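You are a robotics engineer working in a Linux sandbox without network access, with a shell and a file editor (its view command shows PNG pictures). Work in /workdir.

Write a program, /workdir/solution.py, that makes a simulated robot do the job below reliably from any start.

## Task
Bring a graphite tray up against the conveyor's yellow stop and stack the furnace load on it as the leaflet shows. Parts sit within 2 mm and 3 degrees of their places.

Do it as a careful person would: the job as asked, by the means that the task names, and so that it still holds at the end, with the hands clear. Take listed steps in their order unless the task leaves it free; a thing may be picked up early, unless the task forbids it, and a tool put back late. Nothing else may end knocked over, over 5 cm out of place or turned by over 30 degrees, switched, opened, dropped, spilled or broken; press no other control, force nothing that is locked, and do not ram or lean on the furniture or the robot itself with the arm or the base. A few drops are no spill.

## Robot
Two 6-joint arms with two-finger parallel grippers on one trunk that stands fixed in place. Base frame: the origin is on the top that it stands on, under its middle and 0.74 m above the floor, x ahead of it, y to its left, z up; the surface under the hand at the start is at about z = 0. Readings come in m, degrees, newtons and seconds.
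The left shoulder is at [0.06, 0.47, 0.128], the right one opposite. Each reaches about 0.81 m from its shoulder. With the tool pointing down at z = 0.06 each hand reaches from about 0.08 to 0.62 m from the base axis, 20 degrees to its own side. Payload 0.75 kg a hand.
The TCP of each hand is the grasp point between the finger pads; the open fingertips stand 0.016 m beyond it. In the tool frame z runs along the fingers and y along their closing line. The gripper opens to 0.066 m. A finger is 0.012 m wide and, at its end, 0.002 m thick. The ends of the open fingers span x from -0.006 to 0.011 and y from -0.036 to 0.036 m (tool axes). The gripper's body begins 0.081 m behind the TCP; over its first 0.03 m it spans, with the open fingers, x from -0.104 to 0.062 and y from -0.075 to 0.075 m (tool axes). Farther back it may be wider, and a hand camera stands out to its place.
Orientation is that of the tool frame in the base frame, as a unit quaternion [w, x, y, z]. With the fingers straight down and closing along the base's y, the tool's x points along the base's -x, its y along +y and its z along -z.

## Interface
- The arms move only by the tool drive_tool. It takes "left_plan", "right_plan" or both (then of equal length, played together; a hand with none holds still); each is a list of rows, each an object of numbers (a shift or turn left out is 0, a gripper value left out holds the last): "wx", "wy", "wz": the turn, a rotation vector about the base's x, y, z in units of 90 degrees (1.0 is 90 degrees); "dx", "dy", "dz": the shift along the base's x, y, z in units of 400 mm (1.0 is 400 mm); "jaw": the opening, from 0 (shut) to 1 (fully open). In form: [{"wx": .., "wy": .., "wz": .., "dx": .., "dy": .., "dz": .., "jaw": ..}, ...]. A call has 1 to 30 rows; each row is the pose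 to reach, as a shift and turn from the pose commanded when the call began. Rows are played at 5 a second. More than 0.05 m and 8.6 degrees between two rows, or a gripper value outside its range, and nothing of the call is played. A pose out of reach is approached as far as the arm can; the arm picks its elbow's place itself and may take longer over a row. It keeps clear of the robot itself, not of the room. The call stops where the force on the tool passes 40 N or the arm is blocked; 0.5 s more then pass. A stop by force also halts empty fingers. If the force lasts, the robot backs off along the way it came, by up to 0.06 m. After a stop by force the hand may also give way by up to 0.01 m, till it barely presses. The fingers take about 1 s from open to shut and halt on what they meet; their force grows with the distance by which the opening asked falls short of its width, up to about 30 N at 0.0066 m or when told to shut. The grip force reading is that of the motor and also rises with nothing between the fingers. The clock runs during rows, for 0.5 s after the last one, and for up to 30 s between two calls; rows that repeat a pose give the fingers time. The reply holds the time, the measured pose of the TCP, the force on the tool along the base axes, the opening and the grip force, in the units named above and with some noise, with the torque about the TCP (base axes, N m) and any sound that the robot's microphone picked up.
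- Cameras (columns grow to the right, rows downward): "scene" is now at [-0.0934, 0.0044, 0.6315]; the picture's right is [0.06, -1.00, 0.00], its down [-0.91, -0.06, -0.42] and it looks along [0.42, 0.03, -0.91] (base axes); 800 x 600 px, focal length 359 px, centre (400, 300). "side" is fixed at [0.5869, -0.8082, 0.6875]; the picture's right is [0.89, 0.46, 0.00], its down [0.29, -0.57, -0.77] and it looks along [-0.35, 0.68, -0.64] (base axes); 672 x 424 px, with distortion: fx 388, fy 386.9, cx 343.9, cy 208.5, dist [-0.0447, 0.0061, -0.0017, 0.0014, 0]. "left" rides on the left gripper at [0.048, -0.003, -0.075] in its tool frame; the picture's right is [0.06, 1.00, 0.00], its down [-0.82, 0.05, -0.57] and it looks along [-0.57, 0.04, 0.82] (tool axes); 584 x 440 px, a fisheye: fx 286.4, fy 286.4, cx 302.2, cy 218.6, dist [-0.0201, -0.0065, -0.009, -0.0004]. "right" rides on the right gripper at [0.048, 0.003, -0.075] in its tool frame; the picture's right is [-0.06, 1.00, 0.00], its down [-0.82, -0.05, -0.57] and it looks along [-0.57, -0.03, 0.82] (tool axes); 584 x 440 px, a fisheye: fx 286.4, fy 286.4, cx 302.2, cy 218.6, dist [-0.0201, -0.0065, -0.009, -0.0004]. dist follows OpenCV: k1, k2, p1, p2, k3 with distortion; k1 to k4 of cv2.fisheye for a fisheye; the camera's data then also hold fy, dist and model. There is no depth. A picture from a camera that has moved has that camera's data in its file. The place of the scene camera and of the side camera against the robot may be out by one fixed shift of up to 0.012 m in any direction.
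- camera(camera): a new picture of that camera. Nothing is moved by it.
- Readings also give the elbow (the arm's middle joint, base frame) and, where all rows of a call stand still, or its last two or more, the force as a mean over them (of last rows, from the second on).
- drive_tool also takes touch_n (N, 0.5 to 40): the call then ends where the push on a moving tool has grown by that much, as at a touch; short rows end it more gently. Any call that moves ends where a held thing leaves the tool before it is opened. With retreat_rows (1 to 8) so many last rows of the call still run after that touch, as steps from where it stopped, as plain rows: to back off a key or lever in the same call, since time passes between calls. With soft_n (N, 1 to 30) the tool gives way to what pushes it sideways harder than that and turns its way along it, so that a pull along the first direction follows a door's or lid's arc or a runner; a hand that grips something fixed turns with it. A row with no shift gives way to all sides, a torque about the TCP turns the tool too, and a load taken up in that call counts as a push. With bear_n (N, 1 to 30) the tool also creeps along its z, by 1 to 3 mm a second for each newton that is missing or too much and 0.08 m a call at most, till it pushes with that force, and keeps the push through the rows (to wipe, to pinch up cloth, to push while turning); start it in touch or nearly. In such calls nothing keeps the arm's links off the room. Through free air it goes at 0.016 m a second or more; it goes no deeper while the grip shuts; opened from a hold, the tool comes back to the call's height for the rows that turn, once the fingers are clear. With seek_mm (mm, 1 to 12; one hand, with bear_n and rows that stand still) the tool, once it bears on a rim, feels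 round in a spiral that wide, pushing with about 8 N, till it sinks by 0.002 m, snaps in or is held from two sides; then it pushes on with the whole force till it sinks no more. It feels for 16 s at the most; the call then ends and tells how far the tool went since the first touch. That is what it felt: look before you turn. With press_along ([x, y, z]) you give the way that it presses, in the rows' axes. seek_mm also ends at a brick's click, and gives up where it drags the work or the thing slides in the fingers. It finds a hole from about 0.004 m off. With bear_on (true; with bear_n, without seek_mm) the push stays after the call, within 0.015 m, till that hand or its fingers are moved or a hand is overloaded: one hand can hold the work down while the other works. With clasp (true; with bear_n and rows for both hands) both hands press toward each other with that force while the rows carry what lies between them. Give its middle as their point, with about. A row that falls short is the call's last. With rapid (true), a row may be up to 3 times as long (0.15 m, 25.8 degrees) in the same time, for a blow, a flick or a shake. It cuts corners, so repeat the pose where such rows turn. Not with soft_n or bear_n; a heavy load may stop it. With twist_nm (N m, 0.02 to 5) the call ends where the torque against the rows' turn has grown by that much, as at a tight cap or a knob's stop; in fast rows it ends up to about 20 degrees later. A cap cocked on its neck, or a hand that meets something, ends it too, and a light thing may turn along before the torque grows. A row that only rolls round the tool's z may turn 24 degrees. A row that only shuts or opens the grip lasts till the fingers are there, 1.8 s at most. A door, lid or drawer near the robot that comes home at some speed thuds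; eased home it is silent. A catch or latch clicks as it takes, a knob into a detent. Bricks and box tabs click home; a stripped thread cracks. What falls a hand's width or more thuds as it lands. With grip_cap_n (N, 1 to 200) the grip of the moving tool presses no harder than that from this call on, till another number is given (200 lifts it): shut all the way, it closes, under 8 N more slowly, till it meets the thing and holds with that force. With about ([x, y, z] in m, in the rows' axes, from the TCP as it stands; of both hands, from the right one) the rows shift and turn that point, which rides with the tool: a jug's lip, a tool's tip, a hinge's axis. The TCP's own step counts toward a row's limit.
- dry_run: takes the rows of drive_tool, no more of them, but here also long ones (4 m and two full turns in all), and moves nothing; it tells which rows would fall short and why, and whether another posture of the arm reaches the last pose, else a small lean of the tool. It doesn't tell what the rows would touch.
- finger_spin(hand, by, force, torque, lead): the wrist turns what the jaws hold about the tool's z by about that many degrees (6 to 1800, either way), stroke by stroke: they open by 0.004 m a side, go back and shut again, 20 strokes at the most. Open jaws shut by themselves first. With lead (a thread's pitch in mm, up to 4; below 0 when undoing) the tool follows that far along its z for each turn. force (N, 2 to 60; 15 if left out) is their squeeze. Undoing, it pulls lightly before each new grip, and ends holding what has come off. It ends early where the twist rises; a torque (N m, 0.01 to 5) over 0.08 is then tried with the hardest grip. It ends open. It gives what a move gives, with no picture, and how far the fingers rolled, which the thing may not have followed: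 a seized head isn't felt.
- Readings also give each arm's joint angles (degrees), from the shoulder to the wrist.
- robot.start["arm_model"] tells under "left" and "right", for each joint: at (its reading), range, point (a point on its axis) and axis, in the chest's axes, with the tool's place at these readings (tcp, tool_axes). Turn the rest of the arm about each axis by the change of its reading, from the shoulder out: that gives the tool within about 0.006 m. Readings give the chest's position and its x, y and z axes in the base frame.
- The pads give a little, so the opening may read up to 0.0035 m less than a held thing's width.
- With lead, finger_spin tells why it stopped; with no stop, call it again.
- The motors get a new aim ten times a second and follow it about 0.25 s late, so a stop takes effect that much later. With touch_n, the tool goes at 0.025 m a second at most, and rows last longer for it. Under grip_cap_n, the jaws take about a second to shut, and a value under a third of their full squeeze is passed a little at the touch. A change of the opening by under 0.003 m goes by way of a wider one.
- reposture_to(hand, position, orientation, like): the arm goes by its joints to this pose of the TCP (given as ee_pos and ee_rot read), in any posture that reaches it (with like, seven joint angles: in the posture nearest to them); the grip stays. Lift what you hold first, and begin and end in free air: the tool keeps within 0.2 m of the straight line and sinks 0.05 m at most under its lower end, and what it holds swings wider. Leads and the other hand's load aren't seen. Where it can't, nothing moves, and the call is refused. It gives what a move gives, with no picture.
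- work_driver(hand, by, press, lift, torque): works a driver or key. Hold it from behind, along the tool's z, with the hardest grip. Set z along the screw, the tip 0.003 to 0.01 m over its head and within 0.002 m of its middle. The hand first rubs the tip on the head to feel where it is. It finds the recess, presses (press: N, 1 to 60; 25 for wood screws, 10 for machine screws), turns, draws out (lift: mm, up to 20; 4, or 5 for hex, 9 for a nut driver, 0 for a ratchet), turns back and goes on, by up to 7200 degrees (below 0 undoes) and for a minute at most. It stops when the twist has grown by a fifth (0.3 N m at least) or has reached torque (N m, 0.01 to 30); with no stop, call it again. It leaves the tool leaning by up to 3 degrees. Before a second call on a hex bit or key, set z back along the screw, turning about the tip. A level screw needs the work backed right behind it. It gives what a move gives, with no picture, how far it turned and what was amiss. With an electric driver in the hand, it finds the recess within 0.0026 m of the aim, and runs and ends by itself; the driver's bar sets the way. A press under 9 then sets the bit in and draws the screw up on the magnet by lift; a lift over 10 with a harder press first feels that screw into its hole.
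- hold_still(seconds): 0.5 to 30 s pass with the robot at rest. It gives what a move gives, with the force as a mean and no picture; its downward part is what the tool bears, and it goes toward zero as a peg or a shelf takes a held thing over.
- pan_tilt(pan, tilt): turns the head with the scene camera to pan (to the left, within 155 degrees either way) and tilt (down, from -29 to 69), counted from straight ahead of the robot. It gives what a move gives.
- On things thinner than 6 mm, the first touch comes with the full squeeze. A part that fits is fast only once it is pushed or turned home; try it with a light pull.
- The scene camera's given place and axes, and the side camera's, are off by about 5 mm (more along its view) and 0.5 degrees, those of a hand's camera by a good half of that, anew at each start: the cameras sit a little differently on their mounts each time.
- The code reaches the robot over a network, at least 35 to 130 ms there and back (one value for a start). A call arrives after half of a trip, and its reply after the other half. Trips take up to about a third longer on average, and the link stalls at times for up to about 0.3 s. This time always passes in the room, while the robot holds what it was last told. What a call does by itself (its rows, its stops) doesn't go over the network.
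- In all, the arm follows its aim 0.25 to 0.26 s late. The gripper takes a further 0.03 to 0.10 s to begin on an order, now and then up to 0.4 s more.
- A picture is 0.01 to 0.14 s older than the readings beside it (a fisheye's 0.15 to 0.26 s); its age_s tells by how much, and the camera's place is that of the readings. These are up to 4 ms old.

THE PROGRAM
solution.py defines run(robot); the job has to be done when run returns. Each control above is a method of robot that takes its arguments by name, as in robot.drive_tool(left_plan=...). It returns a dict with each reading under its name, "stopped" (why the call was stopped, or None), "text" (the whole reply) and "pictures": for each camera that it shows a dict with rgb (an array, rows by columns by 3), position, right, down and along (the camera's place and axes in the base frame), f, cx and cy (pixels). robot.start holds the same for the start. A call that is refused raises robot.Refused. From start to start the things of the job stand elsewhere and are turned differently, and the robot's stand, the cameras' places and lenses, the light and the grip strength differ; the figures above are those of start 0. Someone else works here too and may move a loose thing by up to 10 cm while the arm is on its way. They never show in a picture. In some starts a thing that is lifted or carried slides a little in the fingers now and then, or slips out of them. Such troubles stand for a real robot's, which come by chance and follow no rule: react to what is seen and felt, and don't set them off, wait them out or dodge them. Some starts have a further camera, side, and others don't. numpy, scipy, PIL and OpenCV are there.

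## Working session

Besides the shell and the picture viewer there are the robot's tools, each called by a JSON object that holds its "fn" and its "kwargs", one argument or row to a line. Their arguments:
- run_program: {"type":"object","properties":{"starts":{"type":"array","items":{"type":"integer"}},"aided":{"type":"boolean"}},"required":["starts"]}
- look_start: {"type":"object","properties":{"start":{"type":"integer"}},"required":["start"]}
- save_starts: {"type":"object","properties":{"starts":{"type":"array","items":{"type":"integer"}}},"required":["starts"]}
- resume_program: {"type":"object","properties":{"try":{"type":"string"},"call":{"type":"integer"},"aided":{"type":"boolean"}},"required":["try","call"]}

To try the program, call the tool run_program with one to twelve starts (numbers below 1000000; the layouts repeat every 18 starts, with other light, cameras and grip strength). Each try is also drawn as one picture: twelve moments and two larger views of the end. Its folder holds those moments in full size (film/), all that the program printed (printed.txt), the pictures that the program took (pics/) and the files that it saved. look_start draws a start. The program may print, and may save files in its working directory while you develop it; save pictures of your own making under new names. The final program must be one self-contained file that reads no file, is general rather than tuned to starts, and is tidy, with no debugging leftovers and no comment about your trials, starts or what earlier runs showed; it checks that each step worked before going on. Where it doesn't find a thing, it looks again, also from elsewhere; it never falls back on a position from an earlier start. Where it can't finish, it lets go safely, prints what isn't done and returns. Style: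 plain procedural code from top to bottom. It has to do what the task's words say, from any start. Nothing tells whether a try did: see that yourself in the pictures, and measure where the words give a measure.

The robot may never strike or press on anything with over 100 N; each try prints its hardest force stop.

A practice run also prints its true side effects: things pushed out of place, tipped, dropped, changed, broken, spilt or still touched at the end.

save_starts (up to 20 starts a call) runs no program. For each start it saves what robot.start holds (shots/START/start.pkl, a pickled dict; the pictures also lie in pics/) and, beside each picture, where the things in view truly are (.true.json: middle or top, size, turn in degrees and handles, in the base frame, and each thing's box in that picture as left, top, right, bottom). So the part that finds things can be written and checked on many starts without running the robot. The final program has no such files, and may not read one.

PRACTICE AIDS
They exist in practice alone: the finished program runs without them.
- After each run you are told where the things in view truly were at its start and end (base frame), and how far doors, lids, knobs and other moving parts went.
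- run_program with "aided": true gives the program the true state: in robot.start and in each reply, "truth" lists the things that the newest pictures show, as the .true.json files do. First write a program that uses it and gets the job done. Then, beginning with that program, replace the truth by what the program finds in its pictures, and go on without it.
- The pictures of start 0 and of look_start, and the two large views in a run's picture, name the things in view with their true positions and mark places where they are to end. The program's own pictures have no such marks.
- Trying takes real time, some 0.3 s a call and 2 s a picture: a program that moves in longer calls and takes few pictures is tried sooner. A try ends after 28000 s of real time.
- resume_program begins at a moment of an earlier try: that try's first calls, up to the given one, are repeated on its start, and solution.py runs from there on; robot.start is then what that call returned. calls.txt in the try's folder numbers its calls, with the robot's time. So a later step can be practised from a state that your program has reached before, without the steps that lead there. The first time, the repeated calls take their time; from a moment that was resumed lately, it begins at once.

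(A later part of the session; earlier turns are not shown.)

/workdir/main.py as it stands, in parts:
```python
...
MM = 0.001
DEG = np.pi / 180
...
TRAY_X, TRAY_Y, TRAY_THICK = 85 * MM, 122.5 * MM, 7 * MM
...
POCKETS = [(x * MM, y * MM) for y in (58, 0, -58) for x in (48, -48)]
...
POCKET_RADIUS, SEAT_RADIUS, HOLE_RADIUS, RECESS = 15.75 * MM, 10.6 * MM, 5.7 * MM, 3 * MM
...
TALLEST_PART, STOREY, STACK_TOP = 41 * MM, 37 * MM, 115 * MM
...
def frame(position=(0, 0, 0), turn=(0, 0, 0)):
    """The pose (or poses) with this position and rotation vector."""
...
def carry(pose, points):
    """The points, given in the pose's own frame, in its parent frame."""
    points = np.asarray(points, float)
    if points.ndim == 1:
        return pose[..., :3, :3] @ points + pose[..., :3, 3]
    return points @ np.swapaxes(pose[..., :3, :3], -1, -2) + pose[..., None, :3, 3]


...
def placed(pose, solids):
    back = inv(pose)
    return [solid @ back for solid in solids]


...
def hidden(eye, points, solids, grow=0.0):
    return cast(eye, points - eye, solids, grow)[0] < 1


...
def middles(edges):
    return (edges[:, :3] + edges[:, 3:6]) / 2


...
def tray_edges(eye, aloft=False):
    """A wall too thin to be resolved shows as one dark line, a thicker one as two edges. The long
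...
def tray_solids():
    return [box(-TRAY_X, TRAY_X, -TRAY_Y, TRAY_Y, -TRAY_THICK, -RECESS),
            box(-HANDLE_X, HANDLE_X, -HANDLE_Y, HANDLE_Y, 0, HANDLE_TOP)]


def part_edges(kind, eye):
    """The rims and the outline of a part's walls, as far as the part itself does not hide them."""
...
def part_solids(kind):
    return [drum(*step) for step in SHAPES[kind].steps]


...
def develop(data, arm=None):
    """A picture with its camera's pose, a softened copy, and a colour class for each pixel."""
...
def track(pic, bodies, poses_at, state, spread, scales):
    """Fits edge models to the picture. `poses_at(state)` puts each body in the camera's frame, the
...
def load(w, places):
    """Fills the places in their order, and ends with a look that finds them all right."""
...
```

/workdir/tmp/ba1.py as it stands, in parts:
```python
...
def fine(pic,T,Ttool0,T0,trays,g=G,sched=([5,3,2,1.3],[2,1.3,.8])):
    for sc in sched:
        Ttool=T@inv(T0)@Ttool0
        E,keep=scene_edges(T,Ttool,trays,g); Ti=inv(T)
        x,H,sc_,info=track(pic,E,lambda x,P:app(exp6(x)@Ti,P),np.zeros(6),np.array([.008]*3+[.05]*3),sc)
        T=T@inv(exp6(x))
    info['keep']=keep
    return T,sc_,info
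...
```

{"fn": "resume_program", "kwargs": {
  "try": "037_start3000",
  "call": 682,
  "aided": true
}}

```text
start 3000: the program ran to its end; ended at 1325 s after 4 calls; force stops 0; side effects: none; picture: runs/038_start3000/film.png
truly, at the start (base frame, m): pocketed graphite tray middle [0.3, 0.115, 0.06], turned -89.0 degrees; pocketed graphite tray middle [0.3, 0.398, 0.06], turned -91.0 degrees; thick iron ring middle [0.073, -0.224, 0.007], turned -72.0 degrees; flanged iron bush middle [0.158, -0.038, 0.011], turned -174.0 degrees; thick iron ring middle [0.197, -0.315, 0.007], turned -3.0 degrees; flanged iron bush middle [0.361, -0.176, 0.011], turned 70.0 degrees; thick iron ring middle [0.24, -0.396, 0.007], turned -81.0 degrees; flanged iron bush middle [0.554, -0.16, 0.011], turned 36.0 degrees; thick iron ring middle [0.195, -0.154, 0.007], turned -49.0 degrees; flanged iron bush middle [0.135, -0.319, 0.011], turned -31.0 degrees; thick iron ring middle [0.213, -0.254, 0.007], turned 144.0 degrees; flanged iron bush middle [0.339, -0.303, 0.011], turned -83.0 degrees; thick iron ring middle [0.283, -0.296, 0.007], turned 158.0 degrees; flanged iron bush middle [0.36, -0.357, 0.011], turned -47.0 degrees; ceramic post middle [0.492, -0.324, 0.02], turned 153.0 degrees; ceramic post middle [0.489, -0.094, 0.02], turned 55.0 degrees
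truly, at the end (base frame, m): pocketed graphite tray middle [0.3, 0.029, 0.06], turned -90.0 degrees; pocketed graphite tray middle [0.3, 0.028, 0.098], turned -91.0 degrees; flanged iron bush middle [0.349, 0.086, 0.099], turned 149.0 degrees; thick iron ring middle [0.347, -0.03, 0.057], turned 5.0 degrees; flanged iron bush middle [0.349, 0.029, 0.099], turned 86.0 degrees; flanged iron bush middle [0.253, 0.086, 0.099], turned 66.0 degrees; flanged iron bush middle [0.348, -0.03, 0.099], turned -49.0 degrees; flanged iron bush middle [0.252, -0.028, 0.099], turned -103.0 degrees; flanged iron bush middle [0.252, 0.028, 0.099], turned 3.0 degrees; ceramic post middle [0.367, 0.133, 0.07], turned -96.0 degrees; ceramic post middle [0.366, -0.075, 0.07], turned 62.0 degrees; ceramic post middle [0.234, -0.074, 0.07], turned 44.0 degrees; ceramic post middle [0.235, 0.133, 0.07], turned 63.0 degrees; leaflet middle [0.537, 0.188, 0.133], turned -84.0 degrees
scene [] 0
side [] 0
left [] 0
right [{'name': 'pocketed graphite tray', 'centre': [0.3, 0.029, 0 14
ceramic postNone
flanged iron bushNone
leafletNone
pocketed graphite trayNone
thick iron ringNone
```

```bash
cd /workdir; head -3 solution.py; cmp main.py tmp/solution_037.py && echo same; ls runs | tail -3; ls runs/038_start3000 runs/038_start3000/pics
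```

```text
def run(robot):
    seen = {}
    for camera in ("scene", "side", "left", "right"):
same
037_start3010
037_start3011
038_start3000
runs/038_start3000:
calls.txt
film
film.png
pics
printed.txt
solution.py

runs/038_start3000/pics:
745_scene.json
745_scene.png
746_side.json
746_side.png
747_left.json
747_left.png
748_right.json
748_right.png
```

{"fn": "resume_program", "kwargs": {
  "try": "037_start3011",
  "call": 635,
  "aided": true
}}

```text
start 3011: the program ran to its end; ended at 1173 s after 4 calls; force stops 0; side effects: none; picture: runs/039_start3011/film.png
truly, at the start (base frame, m): pocketed graphite tray middle [0.3, 0.065, 0.06], turned -89.0 degrees; pocketed graphite tray middle [0.3, 0.348, 0.06], turned -91.0 degrees; thick iron ring middle [0.135, -0.171, 0.007], turned -69.0 degrees; flanged iron bush middle [0.414, -0.27, 0.011], turned 44.0 degrees; thick iron ring middle [0.168, -0.284, 0.007], turned -144.0 degrees; flanged iron bush middle [0.551, -0.517, 0.011], turned 25.0 degrees; thick iron ring middle [0.133, -0.347, 0.007], turned -61.0 degrees; flanged iron bush middle [0.438, -0.382, 0.011], turned 80.0 degrees; thick iron ring middle [0.259, -0.202, 0.007], turned -161.0 degrees; flanged iron bush middle [0.433, 0.05, 0.011], turned 90.0 degrees; thick iron ring middle [0.302, -0.267, 0.007], turned 154.0 degrees; flanged iron bush middle [0.1, -0.049, 0.011], turned 160.0 degrees; thick iron ring middle [0.298, -0.388, 0.007], turned 29.0 degrees; flanged iron bush middle [0.202, -0.355, 0.011], turned 108.0 degrees; ceramic post middle [0.233, -0.536, 0.02], turned -36.0 degrees; ceramic post middle [0.308, -0.471, 0.02], turned -60.0 degrees
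truly, at the end (base frame, m): pocketed graphite tray middle [0.3, -0.021, 0.06], turned -90.0 degrees; pocketed graphite tray middle [0.3, -0.02, 0.098], turned -90.0 degrees; thick iron ring middle [0.346, 0.036, 0.057], turned -73.0 degrees; flanged iron bush middle [0.347, -0.021, 0.099], turned 66.0 degrees; flanged iron bush middle [0.347, -0.079, 0.099], turned 88.0 degrees; flanged iron bush middle [0.252, -0.021, 0.099], turned 133.0 degrees; flanged iron bush middle [0.347, 0.038, 0.099], turned 29.0 degrees; flanged iron bush middle [0.251, 0.039, 0.099], turned 122.0 degrees; flanged iron bush middle [0.251, -0.08, 0.099], turned 134.0 degrees; ceramic post middle [0.234, -0.124, 0.07], turned 63.0 degrees; ceramic post middle [0.365, -0.125, 0.07], turned 8.0 degrees; ceramic post middle [0.366, 0.083, 0.07], turned -172.0 degrees
scene [] 0
side [] 0
left [] 0
right [{'name': 'pocketed graphite tray', 'centre': [0.3, -0.021,  12
ceramic postNone
flanged iron bushNone
pocketed graphite trayNone
thick iron ringNone
```

```bash
cd /workdir; cp main.py solution.py; python - <<'E'
import cv2,numpy as np
fs=['745_scene','746_side','747_left','748_right']
ims=[cv2.resize(cv2.imread(f'runs/038_start3000/pics/{f}.png'),(584,440)) for f in fs]
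cv2.imwrite('tmp/end038.png',np.vstack([np.hstack(ims[:2]),np.hstack(ims[2:])]))
E
```

```text
(no output)
```

View /workdir/tmp/end038.png

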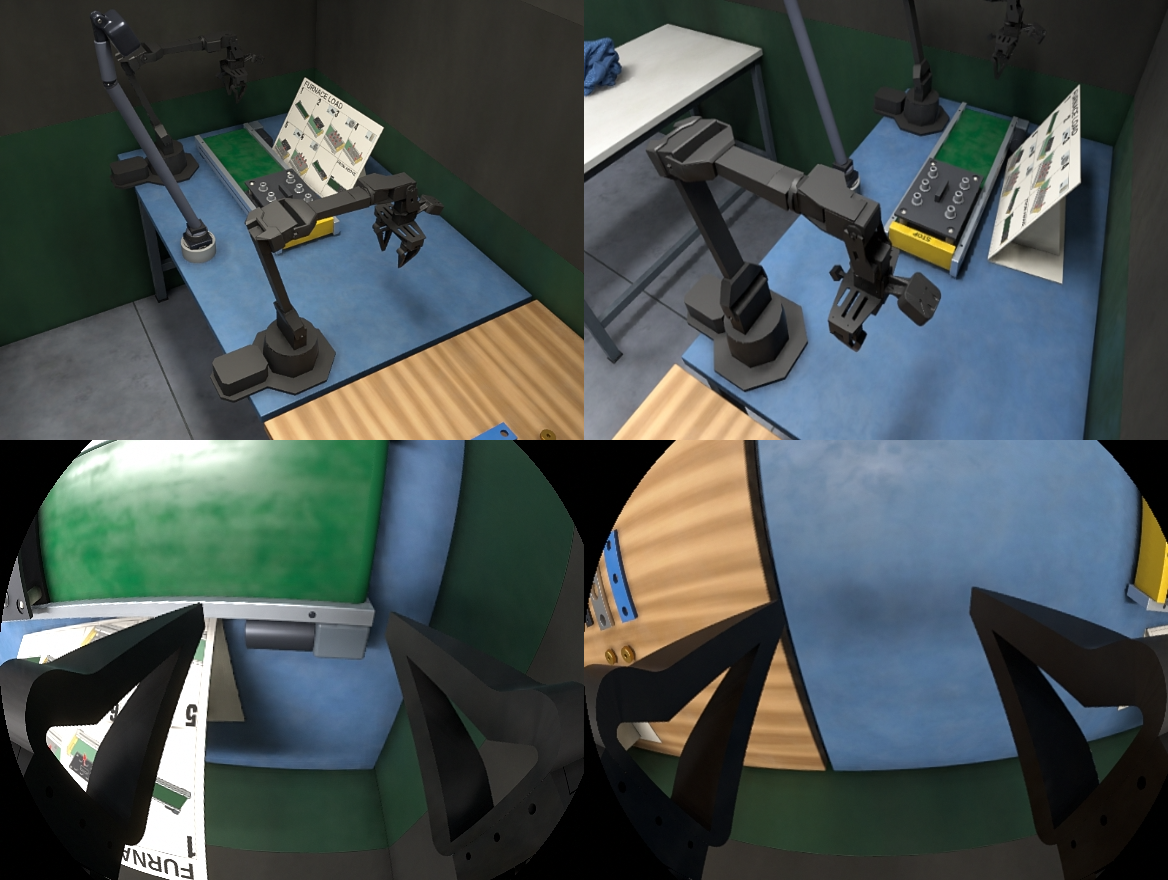

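```bash
cd /workdir; cmp solution.py runs/037_start3000/solution.py && echo "solution.py is the tried file"; grep -n "^def \|^class " main.py | awk -F'[ (]' '{printf "%s %s; ", $1, $2}'; echo; sed -n '/^def inspect/,/^def run/p' main.py | head -260
```

```text
solution.py is the tried file
80:class Setback; 86:def frame; 96:def twist; 100:def planar; 104:def spin; 108:def turn_of; 112:def lean_of; 116:def carry; 124:def raised; 128:def box; 133:def drum; 138:def hull; 142:def placed; 147:def distance; 157:def cast; 170:def hidden; 174:def grid; 178:def hoop; 185:def line; 191:def circle; 196:def rectangle; 201:def middles; 205:def weighted; 209:def facing; 215:def wall_angle; 220:def conveyor_edges; 229:def conveyor_solids; 238:def tray_edges; 261:def tray_solids; 266:def part_edges; 287:def part_solids; 291:def card_solid; 296:def finger_corners; 303:def knuckle_corners; 308:def finger_edges; 316:def finger_solids; 322:def hand_points; 332:def thing_points; 338:def half_way; 342:def centre_of; 346:def fallen; 350:def resting; 356:def thing_solids; 360:def room_solids; 365:def along_belt; 369:def load_of; 373:def obstacles; 380:def read_pose; 385:def camera_pose; 390:def new_arm; 405:def chain; 414:def unchain; 426:def tool_at; 431:def joints_for; 435:def elbow_clear; 441:def strain; 448:def pointing; 453:def heading_to; 457:def take_reading; 465:def drive; 475:def command; 502:def has_slipped; 506:def set_jaws; 510:def relax; 516:def take_up_aim; 528:def eased; 533:def sweep; 541:def straight; 548:def moving_points; 553:def clearance; 557:def loose_parts_layer; 562:def lifted_to; 570:def find_way; 591:def parking; 595:def route; 605:def travel; 615:def park; 621:def go; 629:def lead_in; 644:def learn_bias; 648:def settle; 661:def shift_tool; 666:def dipped; 671:def dip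; 680:def project; 692:def rays; 703:def look_up; 709:def pixels_of; 713:def spread_out; 718:def covered; 723:def blur; 727:def develop; 750:def search; 760:def edge_peaks; 780:def track; 814:def in_sight; 823:def tray_in_sight; 845:def arm_doubt; 850:def renew_doubt; 856:def doubt_tray; 860:def camera_link; 876:def put_tray; 883:def correct; 894:def align_colours; 917:def fit_scene; 979:def tray_in; 984:def photo; 998:def view_of; 1020:def look_at; 1030:def sight_conveyor; 1059:def find_conveyor; 1076:def tray_on_belt; 1096:def find_trays; 1104:def find_card; 1130:def find_fingers; 1149:def calibrate; 1174:def fit_thing; 1197:def part_sigmas; 1201:def refind_tray; 1230:def grounds; 1237:def pale_areas; 1249:def disc; 1253:def busy_areas; 1265:def stands_out; 1271:def at_height; 1276:def match_outline; 1295:def identify; 1320:def open_view; 1330:def patches; 1341:def loose_parts; 1345:def lacking_kinds; 1349:def forget; 1354:def note_parts; 1385:def seek_parts; 1408:def cheapest; 1424:def gripping; 1430:def upright_grips; 1440:def fallen_grips; 1459:def plan_grip; 1471:def plan_release; 1477:def release_costs; 1481:def best_grip; 1493:def plan_aside; 1517:def backed_off; 1521:def descend; 1537:def close_on; 1554:def let_go; 1560:def withdraw; 1571:def measure_grip; 1599:def pick; 1641:def lower_onto; 1650:def carry_over; 1656:def put_aside; 1674:def move_aside; 1683:def make_room; 1696:def places_on; 1703:def off_by; 1708:def seat; 1747:def sight_place; 1761:def inspect; 1789:def fill; 1818:def load; 1838:def on_belt; 1843:def tray_error; 1849:def stand_watch; 1857:def sight_tray; 1866:def take_tray; 1893:def guide; 1901:def carry_tray; 1909:def release_tray; 1920:def set_on_belt; 1930:def push_tray; 1957:def square_up; 1974:def bring_to_stop; 1982:def stack_tray; 1998:def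 is_stacked; 2002:def gauge_stack; 2016:def new_world; 2030:def get_bearings; 2049:def survey; 2055:def build_storey; 2068:def recover; 2091:def attempt; 2106:def clear_hands; 2123:def run; 
def inspect(w, places):
    """Looks at the parts at these places; one that has not gone in leans on the rim. Marks those
    places as not done where the part is askew, is too far to one side or has gone."""
    pics = []
    for place in places:
        limit, leeway = (2.8 + 0.3 * place.reseatings) * DEG, (1.75 + 0.35 * place.reseatings) * MM
        fits = [sight_place(w, pic, place) for pic in pics]
        for turn in (0, 50, -50, 100, -100, 25, -25, None):
            leans = [fit.lean for fit in fits if fit.telling]
            misses = sum(1 if fit.match < 0.55 else -2 for fit in fits if fit.clear)
            if (min(leans, default=np.inf) < limit and off_by(place) < leeway) or len(leans) > 2 or misses > 2 or turn is None:
                break
            doubt_tray(w, place.tray, 0.7 * MM, 0.2 * DEG)
            pic = look_at(w, w.arms, centre_of(place.part), 0.17, turn * DEG, 10 * DEG)
            if pic:
                pics.append(pic)
                fits.append(sight_place(w, pic, place))
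        if misses > 1 and not any(place.tray.index in pic.trays for pic in pics[-3:]):
            w.lost_tray = place.tray
            raise Setback("the tray cannot be made out")
        if misses > 1:
            forget(w, place.part)
            place.part, place.done = None, False
            seek_parts(w, lambda: not lacking_kinds(w), 0.2)
        elif len(leans) > 1 and ((min(leans) > limit and np.median(leans) > limit + 0.8 * DEG) or off_by(place) > leeway):
            place.done, place.reseatings = False, place.reseatings + 1


def fill(w, place):
    """Takes a part to the place, or else does what has to come first: clears the conveyor of strays,
    finds a part, stands it up, hands it on to the other arm, or moves its neighbours."""
    if move_aside(w, [part for part in loose_parts(w) if centre_of(part)[2] > BELT_TOP]):
        return
    parts = [place.part] if place.part else [part for part in loose_parts(w) if part.kind == place.kind]
    if not parts:
        for part in loose_parts(w):
            part.span = np.inf
        if not seek_parts(w, lambda: any(part.kind == place.kind for part in loose_parts(w))):
            raise Setback(f"a {place.kind} is missing")
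        return
    upright = [part for part in parts if not fallen(part)]
    costs = [release_costs(w, arm, place.kind, place.tray.pose @ place.seat) for arm in w.arms]
    taker = min(w.arms, key=lambda arm: costs[arm.index].min())
    direct, arm, part = best_grip(w, upright, costs, per_move=0)
    if direct < best_grip(w, upright)[0] + costs[taker.index].min() + 3:
        pick(w, arm, part, costs[arm.index])
        seat(w, arm, place)
    elif np.isinf(costs[taker.index].min()):
        raise Setback(f"the place of a {place.kind} cannot be reached")
    elif not move_aside(w, upright, taker) and not move_aside(w, parts, taker):
        near = [other for other in loose_parts(w) if any(norm(centre_of(other) - centre_of(part)) < 0.1 for part in parts)]
        if not move_aside(w, near):
            for part in [] if place.part else parts:
                forget(w, part)
            raise Setback(f"no {place.kind} can be gripped")


def load(w, places):
    """Fills the places in their order, and ends with a look that finds them all right."""
    for _ in range(4):
        for place in places:
            for _ in range(8):
                if not place.done:
                    fill(w, place)
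            if not place.done:
                raise Setback(f"a {place.kind} could not be placed")
        if places[0].tray is w.upper:
            gauge_stack(w, places)
        inspect(w, places)
        if all(place.done for place in places):
            return
    raise Setback("the parts do not stay in their places")


# ---------------------------------------------------------------- the trays
# The left hand carries them. It sees little past its load, so the right hand's camera guides it.

def on_belt(along):
    """A tray's place in the middle of the belt, in the conveyor's frame."""
    return frame((0, along, BELT_TOP + TRAY_THICK))


def tray_error(target, tray):
    """How far the tray's worst corner is from its place: across the belt, along it, and in height."""
    corners = np.c_[SEATS, np.zeros(4)]
    return np.abs(carry(inv(target) @ tray.pose, corners) - corners).max(0)


def stand_watch(w, along, height):
    """Sets the right hand where it sees the stop and is out of the left hand's way."""
    right = w.arms[1]
    goal = joints_for(right, w.conveyor @ frame((0, along, height)) @ pointing(-90 * DEG, -42 * DEG))
    if np.abs(right.joints - goal).max() > 3 * DEG:
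        go(w, right, goal, FULL_OPENING)


def sight_tray(w, tray, place):
    """Measures the tray from the watching hand. Gives where a place on the conveyor lies against it."""
    pic = photo(w, w.arms[1])
    if tray.index not in pic.trays:
        w.lost_tray = None if tray.held else tray
        raise Setback("the tray cannot be made out")
    return tray.pose @ inv(pic.trays[tray.index]) @ pic.conveyor @ place


def take_tray(w, tray):
    """Grips a tray across the middle of its handle, after a last look at whether it is still there.
    The fingers slant toward the stop, which lengthens the arm's reach."""
    left, grip = w.arms[0], raised(pointing(-90 * DEG, 10 * DEG), 10 * MM) @ frame((-TIP_X, 0, -PAD_Z))
    for _ in range(3):
        stand_watch(w, -0.065, 0.155)
        photo(w, w.arms[1])
        travel(w, left, joints_for(left, backed_off(tray.pose @ grip)), FULL_OPENING)
        doubt_tray(w, tray, 3 * MM, DEG, MM, 0.5 * DEG)
        pic = photo(w, left)
        if tray.index in pic.trays:
            break
        refind_tray(w, tray)
    else:
        raise Setback("the tray cannot be made out")
    set_jaws(w, left, 2 * HANDLE_X + 18 * MM)
    w.lost_tray = tray
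    descend(w, left, pic.trays[tray.index] @ grip)
    doubt_tray(w, tray, 1.5 * MM, 0.5 * DEG)
    if tray.index not in photo(w, left).trays:
        raise Setback("the tray is no longer where it was")
    left.unloaded = left.bias
    close_on(w, left, tray, 2 * HANDLE_X - 4 * MM, 2 * HANDLE_X + 3 * MM)
    w.lost_tray = None
    guide(w, raised(tray.pose, 18 * MM), 4 * MM)


def guide(w, pose, stride=8 * MM):
    """Takes the held tray straight to this pose, learning how far its weight bends the arm."""
    left = w.arms[0]
    goal = joints_for(left, pose @ inv(left.grip))
    drive(w, left, np.vstack([straight(left, tool_at(left), tool_at(left, goal), stride), goal]))
    learn_bias(left, goal, 0.7)


def carry_tray(w, tray, place, height):
    """Brings the held tray, level and clear of all below it, to at least this height above a place."""
    target = w.conveyor @ place
    level = max(carry(tray.pose, thing_points("tray"))[:, 2].max() + 22 * MM, target[2, 3] + height)
    guide(w, frame(np.r_[tray.pose[:2, 3], level], turn_of(target)), 4 * MM)
    guide(w, frame(np.r_[target[:2, 3], level], turn_of(target)))


def release_tray(w, tray):
    left = w.arms[0]
    relax(w, left)
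    let_go(w, left, 24 * MM)
    left.bias = left.unloaded
    withdraw(w, left)
    doubt_tray(w, tray, 2 * MM, DEG, 2 * MM, DEG)
    for arm in w.arms[::-1]:
        photo(w, arm)


def set_on_belt(w, tray):
    """Sets the held tray down: the lower one just short of the stop, the upper one at the far end."""
    place = on_belt(TRAY_Y + 7 * MM if tray is w.lower else BELT_END - TRAY_Y - 25 * MM)
    carry_tray(w, tray, place, 22 * MM)
    guide(w, raised(w.conveyor @ place, 22 * MM), 4 * MM)
    pic = photo(w, w.arms[1])
    lower_onto(w, w.arms[0], (pic.conveyor if tray.index in pic.trays else w.conveyor) @ place, 0, 10 * MM, 0.6 * MM)
    release_tray(w, tray)


def push_tray(w, tray, way):
    """Pushes the tray by its handle with the shut fingertips, step by step: across the belt to its
    middle, or along it until it stands still under a firm push."""
    left, direction = w.arms[0], w.conveyor[:3, :3] @ way
    contact = carry(tray.pose, -way * (HANDLE_X + 6 * MM, HANDLE_Y + 6 * MM, 0) + (0, 0, 9 * MM))
    slant = frame(contact, -20 * DEG * abs(way[0]) * w.conveyor[:3, 0])
    pose = slant @ pointing(np.arctan2(direction[1], direction[0]), 20 * DEG) @ frame((2.4 * MM, 0, -TIP_Z))
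    if np.isinf(strain(left, joints_for(left, pose))):
        raise Setback("the tray cannot be pushed")
    travel(w, left, joints_for(left, backed_off(pose)), 0)
    descend(w, left, pose)
    step, remaining = 5 * MM, np.inf
    for _ in range(40):
        drive(w, left, straight(left, pose, frame(step * direction) @ pose, 2.5 * MM))
        pose, before = frame(step * direction) @ pose, remaining
        force = -direction @ left.reading["left_ft_force"]
        doubt_tray(w, tray, max(step, 2 * MM), 0.7 * DEG)
        remaining = -(inv(sight_tray(w, tray, on_belt(TRAY_Y))) @ tray.pose)[:3, 3] @ way
        blocked = force > (15 if before - remaining < 0.4 * MM else 24) or (pose - tool_at(left))[:3, 3] @ direction > 20 * MM
        if blocked or way[0] and remaining < 0.5 * MM:
            break
        step = np.clip(remaining, (1 if way[0] else 2.5) * MM, 8 * MM)
    here = tool_at(left)
    drive(w, left, straight(left, here, frame(-6 * MM * direction) @ here, 3 * MM))
    withdraw(w, left)


def square_up(w):
    """Makes the lower tray lie in the middle of the belt and against the stop."""
    tray = w.lower
    stand_watch(w, -0.005, 0.165)
    for pushes in range(6):
        doubt_tray(w, tray, 2 * MM, 0.7 * DEG)
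        tray.drift = inv(sight_tray(w, tray, on_belt(TRAY_Y))) @ tray.pose
        across, gap = tray.drift[:2, 3]
        if abs(across) > (1 + 0.15 * pushes) * MM and gap < 10 * MM:
            push_tray(w, tray, np.array([-np.sign(across), 0, 0]))
        elif gap > (0.7 + 0.25 * pushes) * MM:
            push_tray(w, tray, np.array([0, -1, 0]))
        else:
            return
    raise Setback("the tray does not lie against the stop")


def bring_to_stop(w):
    error = tray_error(w.conveyor @ on_belt(TRAY_Y), w.lower)
    if error[1] > 15 * MM or error[2] > 3 * MM:
        take_tray(w, w.lower)
        set_on_belt(w, w.lower)
    square_up(w)


def stack_tray(w):
    """Lowers the upper tray onto the posts, so that their pins come up through its corner holes.
    It is let go only once it has sunk over them."""
    tray, place = w.upper, inv(w.conveyor) @ raised(w.lower.pose, STOREY)
    take_tray(w, tray)
    for _ in range(2):
        carry_tray(w, tray, place, 32 * MM)
        guide(w, raised(sight_tray(w, tray, place), 20 * MM), 4 * MM)
        lower_onto(w, w.arms[0], sight_tray(w, tray, place), 0, PIN + 5 * MM, 0.5 * MM)
        if tray_error(sight_tray(w, tray, place), tray)[2] < ON_A_PIN:
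            release_tray(w, tray)
            break
    if tray.held or not is_stacked(w):
        raise Setback("the upper tray does not sit on the posts")


def is_stacked(w):
    return (tray_error(raised(w.lower.pose, STOREY), w.upper) < (4 * MM, 4 * MM, ON_A_PIN)).all()


def gauge_stack(w, places):
    """Whether the upper tray lies on its pins above the place at the stop. Notes how far their play
    lets each of its pockets stray from the one below it."""
    stand_watch(w, -0.065, 0.155)
    doubt_tray(w, w.upper, 2 * MM, 0.7 * DEG, MM, 0.5 * DEG)
    target = sight_tray(w, w.upper, raised(on_belt(TRAY_Y), STOREY))
    drift = inv(target @ w.lower.drift) @ w.upper.pose
    for place in places:
        place.stray = np.clip((drift @ place.seat - place.seat)[:2, 3], -1.8 * MM, 1.8 * MM)
    return (tray_error(target, w.upper) < (4 * MM, 4 * MM, PIN)).all()


# ---------------------------------------------------------------- the job

def new_world(robot):
    start = robot.start
    w = Record(robot=robot, arms=[new_arm(start, "left", 0), new_arm(start, "right", 1)], trays=[], parts=[], reserved=[],
               conveyor=frame((0, 0, -1)), card=frame((0, 0, -1)), doubt=np.eye(51) * 1e-10,
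               begun=False, upset=False, setbacks=0, last_seen=None, lost_tray=None)
```

```bash
cd /workdir; sed -n '/^def fit_thing/,/^def /p' main.py; cat runs/037_start3009/pics/$(ls runs/037_start3009/pics | grep json | tail -1)
```

```text
def fit_thing(w, pic, kind, pose, sigmas, but=None):
    """Fits a part or a tray from a first guess, within these errors of its shift and of its turn.
    Gives its pose, the share and the length of its edges that are in sight, and how well those match."""
    spread, state = np.diag(np.square(sigmas)), np.zeros(6)
    solids = [solid for solid in obstacles(w, but, *load_of(w, but)) if distance([pose[:3, 3]], [solid])[0] < 0.12]
    back, span = inv(pic.pose), norm(pose[:3, 3] - pic.pose[:3, 3])
    wide = np.clip(max(sigmas[:2]) / span * pic.lens["f"], 1.3, 5)

    def poses_at(state):
        return [back @ frame(state[:3]) @ pose @ frame(turn=state[3:])]

    for scales in ([wide, (wide + 1.3) / 2, 1.3], [1.3, 0.9]):
        here = pic.pose @ poses_at(state)[0]
        if kind == "tray":
            body = edges = tray_in_sight(w, pic, pic.pose, but, here, solids)
        else:
            edges = part_edges(kind, carry(inv(here), pic.pose[:3, 3]))
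            body = in_sight(pic, pic.pose, here, edges, solids)
        state, _, matched, shown = track(pic, [body], poses_at, state, spread, scales)
    return Record(kind=kind, pose=pic.pose @ poses_at(state)[0], sight=len(body) / max(1, len(edges)), span=span,
                  shown=shown[0], match=matched[0] / (shown[0] + 1e-9))


def part_sigmas(shift, lift, lean):
{"position": [0.3087, -0.1751, 0.2486], "right": [0.9913, -0.0975, -0.0876], "down": [-0.1084, -0.9856, -0.1294], "along": [-0.0737, 0.1378, -0.9877], "f": 286.4, "cx": 302.2, "cy": 218.6, "fy": 286.4, "dist": [-0.0201, -0.0065, -0.009, -0.0004], "model": "fisheye", "age_s": 0.194}
```

```bash
cd /workdir; sed -n '238,290p;680,843p' main.py; sed -n '1696,1760p' main.py
```

```text
def tray_edges(eye, aloft=False):
    """A wall too thin to be resolved shows as one dark line, a thicker one as two edges. The long
    sides count only when the tray is aloft, for on the belt they run too near the rails."""
    thin, edges = 0.6 * DEG, []
    for (x, y), radius in [(xy, POCKET_RADIUS) for xy in POCKETS] + [(xy, SEAT_RADIUS) for xy in SEATS]:
        middle = circle((x, y, -RECESS / 2), radius, dark=True)
        wall = -wall_angle(middle, eye, RECESS) / thin
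        edges += [weighted(middle, (wall > 0.1) & (wall < 1)),
                  weighted(circle((x, y, 0), radius), (wall >= 1) + 0.3 * (wall < -0.1)),
                  weighted(circle((x, y, -RECESS), radius), wall >= 1)]
    for x, y in SEATS:
        if norm(eye[:2] - (x, y)) < eye[2]:
            top = circle((x, y, -RECESS), HOLE_RADIUS, 24)
            edges += [weighted(top, facing(top, eye) > 0.15),
                      weighted(circle((x, y, -TRAY_THICK), HOLE_RADIUS, 24), facing(top, eye) < -0.2)]
    top, foot = (rectangle(-TRAY_X, TRAY_X, -TRAY_Y, TRAY_Y, z, (54, 70)) for z in (0, -TRAY_THICK))
    wall, counts = wall_angle(top, eye, TRAY_THICK) / thin, aloft | (np.abs(middles(top)[:, 0]) < 0.08)
    edges += [weighted(top, counts & ((wall < 0) | (wall > 1))), weighted(foot, counts & (wall > 1))]
    top, foot = (rectangle(-HANDLE_X, HANDLE_X, -HANDLE_Y, HANDLE_Y, z, (4, 20)) for z in (HANDLE_TOP, 0))
    seen = facing(top, eye)
    return np.vstack(edges + [weighted(top, (seen > 0.1) + 0.3 * (seen < 0)), weighted(foot, seen > 0.1)])


def tray_solids():
    return [box(-TRAY_X, TRAY_X, -TRAY_Y, TRAY_Y, -TRAY_THICK, -RECESS),
            box(-HANDLE_X, HANDLE_X, -HANDLE_Y, HANDLE_Y, 0, HANDLE_TOP)]


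def part_edges(kind, eye):
    """The rims and the outline of a part's walls, as far as the part itself does not hide them."""
    shape = SHAPES[kind]
    edges = [circle((0, 0, z), radius, int(radius / 0.35 / MM)) for radius, z in [*shape.rims, *shape.bore]]
    if kind == "post":
        edges[3] = weighted(edges[3], facing(edges[3], eye) < -0.15)
    for low, high in zip(shape.rims, shape.rims[1:]):
        if high[1] - low[1] > 4 * MM and norm(eye[:2]) > low[0]:
            for side in (-1, 1):
                a = np.arctan2(eye[1], eye[0]) + side * np.arccos(low[0] / norm(eye[:2]))
                ends = [(r * np.cos(a), r * np.sin(a), z) for r, z in (low, high)]
                edges.append(line(*ends, int((high[1] - low[1]) / 2 / MM)))
    edges = np.vstack(edges)
    toward = eye - middles(edges)
    way = middles(edges)[:, None] + (toward / norm(toward, axis=1, keepdims=True))[:, None] * np.arange(1, 45)[:, None] * MM
    radius = np.hypot(way[..., 0], way[..., 1])
    within = radius < np.interp(way[..., 2], *shape.rims.T[::-1], 0, 0) - 0.25 * MM
    hollow = radius < shape.bore[0, 0] + 0.25 * MM if len(shape.bore) else False
    return edges[(edges[:, 7] > 0) & ~(within > hollow).any(1)]


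def part_solids(kind):
    return [drum(*step) for step in SHAPES[kind].steps]


def project(pic, points):
    """The pixels of points in the camera's frame."""
    lens, (x, y, z) = pic.lens, np.moveaxis(points, -1, 0)
    if pic.fisheye:
        off = np.hypot(x, y) + 1e-12
        angle = np.minimum(np.arctan2(off, z), 1.3)
        scale = angle * np.polyval(np.r_[lens["dist"][::-1], 1], angle ** 2) / off
    else:
        scale = 1 / np.maximum(z, 1e-6)
    return np.stack([lens["f"] * x * scale + lens["cx"], lens.get("fy", lens["f"]) * y * scale + lens["cy"]], -1)


def rays(pic, pixels):
    """The directions of pixels in the camera's frame."""
    lens = pic.lens
    flat = (np.asarray(pixels, float) - (lens["cx"], lens["cy"])) / (lens["f"], lens.get("fy", lens["f"]))
    off = norm(flat, axis=-1, keepdims=True) + 1e-12
    angle = off if pic.fisheye else np.arctan(off)
    for _ in range(5 * pic.fisheye):
        angle = off / np.polyval(np.r_[lens["dist"][::-1], 1], np.minimum(angle, 1.3) ** 2)
    return np.concatenate([flat / off * np.sin(angle), np.cos(angle)], -1)


def look_up(image, pixels, outside):
    column, row = np.moveaxis(np.round(pixels).astype(int), -1, 0)
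    inside = (column >= 0) & (column < image.shape[1]) & (row >= 0) & (row < image.shape[0])
    return np.where(inside, image[row * inside, column * inside], outside)


def pixels_of(pic, points):
    return project(pic, carry(inv(pic.pose), points))


def spread_out(pic, flags):
    """Turns a flag for each of pic.rays into one for each pixel."""
    return flags.reshape(len(pic.rgb) // 4, -1).repeat(4, 0).repeat(4, 1)


def covered(pic, pose, solids, grow):
    """The pixels in which these solids show, from a camera at this pose."""
    return spread_out(pic, cast(pose[:3, 3], pic.rays @ pose[:3, :3].T, solids, grow)[1] >= 0)


def blur(image, sigma):
    return cv2.GaussianBlur(image, (0, 0), sigma)


def develop(data, arm=None):
    """A picture with its camera's pose, a softened copy, and a colour class for each pixel."""
    pic = Record(rgb=np.asarray(data["rgb"]), lens=data, fisheye=data.get("model") == "fisheye",
                 arm=arm, pose=camera_pose(data))
    rows, columns = pic.rgb.shape[:2]
    pic.rays = rays(pic, grid(np.arange(rows // 4), np.arange(columns // 4))[:, ::-1] * 4 + 1.5)
    pic.soft = blur(pic.rgb.astype(np.float32), 0.6)
    red, green, blue = np.moveaxis(blur(pic.soft, 0.8), -1, 0)
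    total = red + green + blue + 30
    greenness = (green - np.maximum(red, blue)) / total
    pic.classes = np.select([greenness > 0.04, (np.minimum(red, green) - blue) / total > 0.12,
                             ((blue - red) / total > 0.11) & (greenness < 0.02)], [GREEN, YELLOW, BLUE], GREY).astype(np.uint8)
    pic.inside = np.zeros((rows, columns), bool)
    pic.inside[5:-5, 5:-5] = True
    if arm:
        pic.joints, pic.opening = arm.joints, arm.opening
        pic.pose = tool_at(arm) @ arm.mount
        pic.inside &= np.hypot(*np.meshgrid(np.arange(columns) - data["cx"], np.arange(rows) - data["cy"])) < 279
        pic.classes[covered(pic, arm.mount, finger_solids(arm.opening), 3.5 * MM)] = UNSEEN
    pic.classes[~pic.inside] = UNSEEN
    return pic


def search(score, spread, rounds=8):
    """The best-scoring vector, sought by repeated sampling from a shrinking cloud."""
    best = np.zeros(len(spread))
    for _ in range(rounds):
        trials = RANDOM.multivariate_normal(best, spread, 200)
        elite = trials[np.argsort(-score(trials))[:20]]
        best, spread = elite.mean(0), 0.7 * np.cov(elite.T) + 0.3 * spread
    return best


def edge_peaks(pic, pixels, normals, dark, reach):
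    """The four strongest edges (or dark lines) across each pixel: their offsets and strengths."""
    offsets = np.arange(-reach - 2, reach + 2.1, 0.5)
    profile = 0
    for along in (-1.2, 0, 1.2):
        spots = (pixels + along * normals[:, ::-1] * (1, -1))[:, None] + offsets[:, None] * normals[:, None]
        columns, rows = spots[..., 0].astype(np.float32), spots[..., 1].astype(np.float32)
        profile = profile + cv2.remap(pic.soft, columns, rows, cv2.INTER_CUBIC, borderMode=cv2.BORDER_REPLICATE) / 3
    light = profile.mean(2)
    jump = np.sqrt(((profile[:, 5:-3] - profile[:, 3:-5]) ** 2).mean(2))
    dent = 0.7 * np.minimum(light[:, 8:], light[:, :-8]) + 0.3 * np.maximum(light[:, 8:], light[:, :-8]) - light[:, 4:-4]
    response = np.where(dark[:, None], dent, jump)
    before, here, after = response[:, :-2], response[:, 1:-1], response[:, 2:]
    where = offsets[5:-5] + 0.25 * (before - after) / np.minimum(before - 2 * here + after, -1e-6)
    height = np.where((here > before) & (here >= after) & (here > 0), here, 0)
    best = np.argsort(-height, 1)[:, :4]
    height = np.take_along_axis(height, best, 1)
    return np.take_along_axis(where, best, 1), height ** 2 / (height ** 2 + 9) * np.sqrt(height / (height[:, :1] + 1e-6))


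def track(pic, bodies, poses_at, state, spread, scales):
    """Fits edge models to the picture. `poses_at(state)` puts each body in the camera's frame, the
    state is held to zero by `spread`, and edges are matched ever more narrowly by `scales` (pixels).
    Gives the state, the picture's information on it, and each body's matched and shown edge length."""
    def pixels_at(state, points):
        return project(pic, np.vstack([carry(pose, p) for pose, p in zip(poses_at(state), points)]))

    def across(state):
        return ((pixels_at(state, points) - pixels) * normals).sum(1)

    edges, points = np.vstack(bodies), [middles(body) for body in bodies]
    if not len(edges):
        return state, np.zeros_like(spread), np.zeros(len(bodies)), np.zeros(len(bodies))
    pixels = pixels_at(state, points)
    pieces = pixels_at(state, [body[:, 3:6] for body in bodies]) - pixels_at(state, [body[:, :3] for body in bodies])
    length = norm(pieces, axis=1) + 1e-9
    normals = pieces[:, ::-1] * (1, -1) / length[:, None]
    shown = edges[:, 7] * np.minimum(1, length / 3) * look_up(pic.inside, pixels, False)
    offsets, strengths = edge_peaks(pic, pixels, normals, edges[:, 6] > 0, max(3, round(2.2 * scales[0])))
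    slope = np.stack([across(state + nudge) / 1e-6 for nudge in 1e-6 * np.eye(len(state))], 1)
    prior = inv(spread)
    for scale in np.repeat(scales, 3):
        misses = offsets - across(state)[:, None]
        votes = strengths * np.exp(-0.5 * (misses / scale) ** 2)
        total = votes.sum(1)
        weight = shown * total / (total + 0.15) / max(0.6 * scale, 0.6) ** 2
        information = slope.T @ (slope * weight[:, None])
        pull = slope.T @ (weight * (votes * misses).sum(1) / (total + 1e-9))
        state = state + np.linalg.solve(information + prior, pull - prior @ state)
    matched = shown * (strengths * np.exp(-0.5 * (offsets - across(state)[:, None]) ** 2)).max(1)
    owner = np.repeat(np.arange(len(bodies)), [len(body) for body in bodies])
    return state, information, np.bincount(owner, matched, len(bodies)), np.bincount(owner, shown, len(bodies))


def in_sight(pic, camera, pose, edges, solids, farthest=0.42):
    """Those edges of a body that the camera can see past the fingers and the solids."""
    points = carry(pose, middles(edges))
    local = carry(inv(camera), points)
    keep = (edges[:, 7] > 0) & (norm(local, axis=1) < farthest) & (look_up(pic.classes, project(pic, local), UNSEEN) != UNSEEN)
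    keep[keep] = ~hidden(camera[:3, 3], points[keep], solids, -0.3 * MM)
    return edges[keep]


def tray_in_sight(w, pic, camera, tray, pose, solids):
    """The edges of a tray at this pose that the camera sees past the solids and out of the stop's
    shadow. Parts on it stand for their pockets, but count for less, as they have play in them."""
    eye, parts = carry(inv(pose), camera[:3, 3]), load_of(w, tray)
    edges, screens = tray_edges(eye, pose[2, 3] > RAIL_TOP + 8 * MM), tray_solids()
    if along_belt(w, pose) < TRAY_Y + 3 * MM and pose[2, 3] < STOP_TOP:
        edges = edges[middles(edges)[:, 1] > MM - TRAY_Y]
    for part in parts:
        edges = edges[norm(middles(edges)[:, :2] - part.place.seat[:2, 3], axis=1) > POCKET_RADIUS + MM]
        screens += placed(part.place.seat, part_solids(part.kind))
    bodies = [edges[~hidden(eye, middles(edges), screens, -0.3 * MM)]]
    for part in parts:
        at = part.place.seat[:3, 3]
        edges = part_edges(part.kind, eye - at) + np.r_[at, at, 0, 0]
        bodies.append(weighted(edges[(edges[:, 2] > 0) & ~hidden(eye, middles(edges), screens, -1.4 * MM)], 0.25))
    return in_sight(pic, camera, pose, np.vstack(bodies), solids, 0.33)


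# ---------------------------------------------------------------- calibration against the conveyor
# One covariance, w.doubt, covers both arms (joint offsets, camera mount and base: 18 numbers each),
# both trays (6 each) and the conveyor's place on the table (3).
def places_on(tray, kind):
    """`part` is the part at a place, and `done` tells whether it is taken to sit right. `offsets` are
    sightings of that part against the recess, and `stray` tells how far the recess itself lies off."""
    return [Record(kind=kind, tray=tray, seat=frame(xy + (-RECESS,)), part=None, done=False, failures=0, reseatings=0,
                   offsets=[], stray=np.zeros(2)) for xy in (SEATS if kind == "post" else POCKETS)]


def off_by(place):
    """How far the part at a place is from where it belongs."""
    return norm(place.stray + np.median(place.offsets, 0)) if place.offsets else 0


def seat(w, arm, place):
    """Sets the held part into its pocket or seat, toward the side that makes up for the tray's play.
    If it lands on the rim it stays high, or turns in the fingers so that it leans away from that
    side; then it is lifted and tried again."""
    part, tray, shape = arm.holds, place.tray, SHAPES[place.kind]
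    turn, nudge = np.eye(4), -0.8 * tray.pose[:3, :2] @ place.stray / max(1, norm(place.stray) / MM)
    for tries in range(5):
        same_way = bool(tries) * (24 - np.abs(np.arange(48) - 24))
        pose = plan_release(w, arm, arm.grip, shape.width, tray.pose @ place.seat @ turn, same_way)[1]
        if pose is None:
            raise Setback(f"the {part.kind} cannot be set down as it is held")
        turn = inv(tray.pose @ place.seat) @ pose @ arm.grip
        carry_over(w, arm, pose)
        doubt_tray(w, tray, 0.7 * MM, 0.2 * DEG)
        pic = photo(w, arm)
        if not measure_grip(w, arm, pic):
            raise Setback(f"the {part.kind} cannot be made out in the fingers")
        if tray.index not in pic.trays and not place.failures:
            place.failures, w.lost_tray = 1, tray
            raise Setback("the tray cannot be made out")
        height = lower_onto(w, arm, frame(nudge) @ tray_in(w, pic, tray) @ place.seat @ turn, RECESS, 5 * MM, 0.35 * MM)
        measure_grip(w, arm, photo(w, arm))
        lean = part.pose[:3, 2] - tray.pose[:3, 2]
        if height + shape.steps[0, 0] * norm(lean) < RECESS * (0.5 + 0.05 * tries * (1 + place.failures)):
            break
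        if height > 2 * RECESS or tries == 4:
            place.failures, w.lost_tray = place.failures + 1, tray
            raise Setback(f"the {part.kind} does not go into its place")
        if norm(lean) > 3 * DEG:
            nudge += 0.8 * MM * lean / norm(lean)
        shift_tool(w, arm, (0, 0, 20 * MM))
    relax(w, arm)
    let_go(w, arm)
    part.place, place.part, place.done, place.offsets = place, part, True, []
    withdraw(w, arm)
    if sight_place(w, photo(w, arm), place).match < 0.55:
        inspect(w, [place])


def sight_place(w, pic, place):
    """Fits the part at a place, and notes where in the recess it lies. Its lean there is told truly
    only by a slanting view from near by."""
    target = tray_in(w, pic, place.tray) @ place.seat
    fit = fit_thing(w, pic, place.kind, target, part_sigmas(1.5 * MM, 1.5 * MM, 4 * DEG), place.part)
    slant = np.arccos(carry(inv(target), pic.pose[:3, 3])[2] / fit.span)
    fit.lean, fit.clear = lean_of(inv(target) @ fit.pose), fit.sight > 0.7 and fit.span < 0.22
    fit.telling = fit.clear and fit.match > 0.55 and 28 * DEG < slant < 50 * DEG
    if fit.clear and fit.match > 0.55 and place.tray.index in pic.trays:
        seated = fit_thing(w, pic, place.kind, target, part_sigmas(1.5 * MM, 0.05 * MM, 0.1 * DEG), place.part)
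        place.offsets.append((inv(target) @ seated.pose)[:2, 3])
    return fit
```

```bash
cd /workdir; nproc; cat > tmp/fine.py <<'E'
import os; os.environ['OMP_NUM_THREADS']='1'; os.environ['OPENBLAS_NUM_THREADS']='1'
import sys,glob,json,pickle; sys.path.insert(0,'/workdir')
import numpy as np, cv2
from multiprocessing import Pool
from main import *
cv2.setNumThreads(1)
Y={3002:29.4,3004:-20.6,3010:79.4,3011:-20.6}
def load_pic(f):
    d=json.load(open(f[:-4]+'.json')); d['rgb']=cv2.imread(f)[...,::-1].copy()
    p=develop(d); p.inside&=np.hypot(*np.meshgrid(np.arange(584)-d['cx'],np.arange(440)-d['cy']))<279
    return p
def model(pic,rel,kind):
    eye=inv(rel)[:3,3]; seats=[frame(xy+(-RECESS,)) for xy in POCKETS]
    scr=tray_solids()+[s for q in seats for s in placed(q,part_solids(kind))]
    e=tray_edges(eye); e=e[middles(e)[:,1]>MM-TRAY_Y]
    bodies=[e[~hidden(eye,middles(e),scr,-0.3*MM)]]
    for q in seats:
        at=q[:3,3]; e=part_edges(kind,eye-at)+np.r_[at,at,0,0]
        bodies.append(e[(e[:,2]>0)&~hidden(eye,middles(e),scr,-1.4*MM)])
    return [b[(b[:,7]>0)&(carry(rel,middles(b))[:,2]>0.02)] for b in bodies]
def measure(job):
    s,f,kind=job; pic=load_pic(f); rng=np.random.default_rng(0)
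    tray=frame((0.3,Y.get(s,29.4)*MM,0.053+(STOREY if kind=='bush' else 0)))
    rel0=inv(pic.pose)@tray
    if norm(rel0[:3,3])>0.27 or rel0[2,3]<0.5*norm(rel0[:3,3]): return None
    allb=np.vstack(model(pic,rel0,kind))[::2]; best=(0,None)
    sp=np.diag(np.r_[[6*MM]*3,[2*DEG]*3]**2)
    for k in range(40):
        g=frame(turn=rng.normal(0,3*DEG,3)*(k>0))@rel0
        for sc in ([9,6,4],[3,2,1.3]):
            st,_,m,sh=track(pic,[allb],lambda x:[frame(x[:3],x[3:])@g],np.zeros(6),sp,sc); g=frame(st[:3],st[3:])@g
        if m[0]/(sh[0]+1e-9)>best[0]: best=(m[0]/(sh[0]+1e-9),g)
        if best[0]>0.5: break
    if best[0]<0.3: return None
    g=best[1]; bodies=model(pic,g,kind)
    def poses(x):
        t=frame(x[:3],x[3:6])@g
        return [t]+[t@frame((x[6+2*i],x[7+2*i],0)) for i in range(6)]
    sp=np.diag(np.r_[[3*MM]*3,[DEG]*3,[2*MM]*12]**2); st=np.zeros(18)
    for sc in ([2.5,1.8,1.3],[1.3,0.9]): st,inf,m,sh=track(pic,bodies,poses,st,sp,sc)
    sd=np.sqrt(np.diag(inv(inf+inv(sp))))[6:].reshape(6,2).max(1)
    return s,f,kind,m/(sh+1e-9),st[6:].reshape(6,2)/MM,sd/MM
if __name__=='__main__':
    jobs=[]
    for s in range(3000,3012):
        fs=[f for f in sorted(glob.glob(f'runs/037_start{s}/pics/*.png')) if f.endswith(('left.png','right.png'))]
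        n=len(fs); jobs+=[(s,f,'bush') for f in fs[-7:]]+[(s,f,'ring') for f in fs[int(.36*n):int(.66*n)]]
    with Pool(os.cpu_count()) as p: R=[r for r in p.map(measure,jobs,4) if r]
    pickle.dump(R,open('tmp/fine.pkl','wb')); print(len(jobs),len(R))
E
time timeout 560 python tmp/fine.py
```

```text
2
712 400
real	1m4.231s
user	2m3.451s
sys	0m1.941s
```

```bash
cd /workdir; cat > tmp/fine2.py <<'E'
import pickle,numpy as np
R=pickle.load(open('tmp/fine.pkl','rb'))
for s in range(3000,3012):
    line=f'{s}'
    for kind in ('ring','bush'):
        out=[]
        for i in range(6):
            o=[r[4][i] for r in R if r[0]==s and r[2]==kind and r[3][0]>0.3 and r[3][1+i]>0.55 and r[5][i]<0.45][-7:]
            out.append(f'{np.linalg.norm(np.median(o,0)):.1f}({len(o)})' if o else '  -   ')
        line+=f'  {kind} '+' '.join(out)
    print(line)
for s,k in ((3007,'bush'),(3009,'ring'),(3011,'ring')):
    print(s,k,[np.median([r[4][i] for r in R if r[0]==s and r[2]==k and r[3][1+i]>0.55 and r[5][i]<0.45][-7:] or [[np.nan]*2],0).round(1).tolist() for i in range(6)])
E
python tmp/fine2.py
```

```text
3000  ring 1.6(7) 0.8(7) 0.5(7) 0.7(7) 1.3(7) 0.8(7)  bush 0.8(5) 0.8(2) 0.8(5) 0.9(5) 0.6(5) 0.6(6)
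3001  ring 1.2(7) 0.3(7) 0.1(7) 0.8(7) 0.8(7) 0.3(7)  bush 0.7(4) 0.7(4) 1.3(5) 0.6(4) 0.8(7) 1.4(6)
3002  ring 0.5(7) 1.2(7) 1.5(7) 1.0(7) 0.5(7) 0.8(7)  bush 0.4(5) 1.0(3) 0.4(5) 1.0(5) 0.4(5) 0.8(5)
3003  ring 0.3(7) 0.5(7) 1.0(7) 0.5(7) 1.2(7) 0.4(7)  bush 1.0(4) 0.7(4) 1.1(4) 1.2(7) 1.0(6) 1.3(6)
3004  ring 0.7(7) 0.2(7) 0.4(7) 0.6(7) 0.8(7) 0.9(7)  bush 1.2(4) 1.4(4) 0.7(4) 1.0(6) 1.2(5) 1.1(6)
3005  ring 1.0(7) 0.9(7) 0.8(7) 0.5(7) 1.0(7) 1.0(7)  bush 0.9(3) 0.4(3) 1.0(3) 0.3(7) 1.0(6) 0.9(6)
3006  ring 0.4(7) 0.6(7) 1.1(6) 1.0(7) 0.8(7) 0.7(7)  bush 0.6(4) 0.3(4) 1.6(4) 0.9(4) 0.5(4) 0.9(4)
3007  ring 1.5(7) 1.1(7) 1.4(7) 0.7(7) 1.2(5) 1.2(6)  bush 0.9(3) 1.7(4) 0.6(3) 1.3(7) 1.3(7) 1.0(6)
3008  ring 0.5(7) 0.2(7) 0.8(7) 0.1(7) 0.3(7) 1.0(7)  bush 1.5(4) 0.7(4) 1.4(5) 0.3(7) 1.2(6) 0.4(6)
3009  ring 1.1(7) 0.4(7) 0.6(7) 0.5(7) 1.3(7) 1.0(7)  bush 1.1(5) 0.9(2) 0.6(5) 0.5(5) 0.7(6) 1.0(4)
3010  ring 1.4(7) 0.7(7) 0.8(7) 0.4(7) 0.7(7) 0.6(7)  bush 1.3(5) 0.4(5) 0.5(2) 0.3(6) 0.5(3) 1.1(6)
3011  ring 1.7(7) 0.7(7) 0.9(7) 1.3(7) 1.2(5) 0.5(5)  bush 0.6(5) 1.2(3) 1.1(4) 1.1(5) 1.3(6) 1.4(6)
3007 bush [[-0.7, -0.6], [-1.1, -1.2], [-0.3, -0.5], [-1.1, 0.7], [-1.2, -0.2], [-0.9, -0.5]]
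3009 ring [[-0.6, -0.9], [0.3, -0.3], [-0.0, -0.6], [-0.4, 0.5], [-1.1, -0.8], [0.2, -0.9]]
3011 ring [[-1.2, -1.2], [0.0, -0.7], [-0.1, -0.9], [0.4, -1.2], [-0.1, -1.2], [0.5, -0.2]]
```

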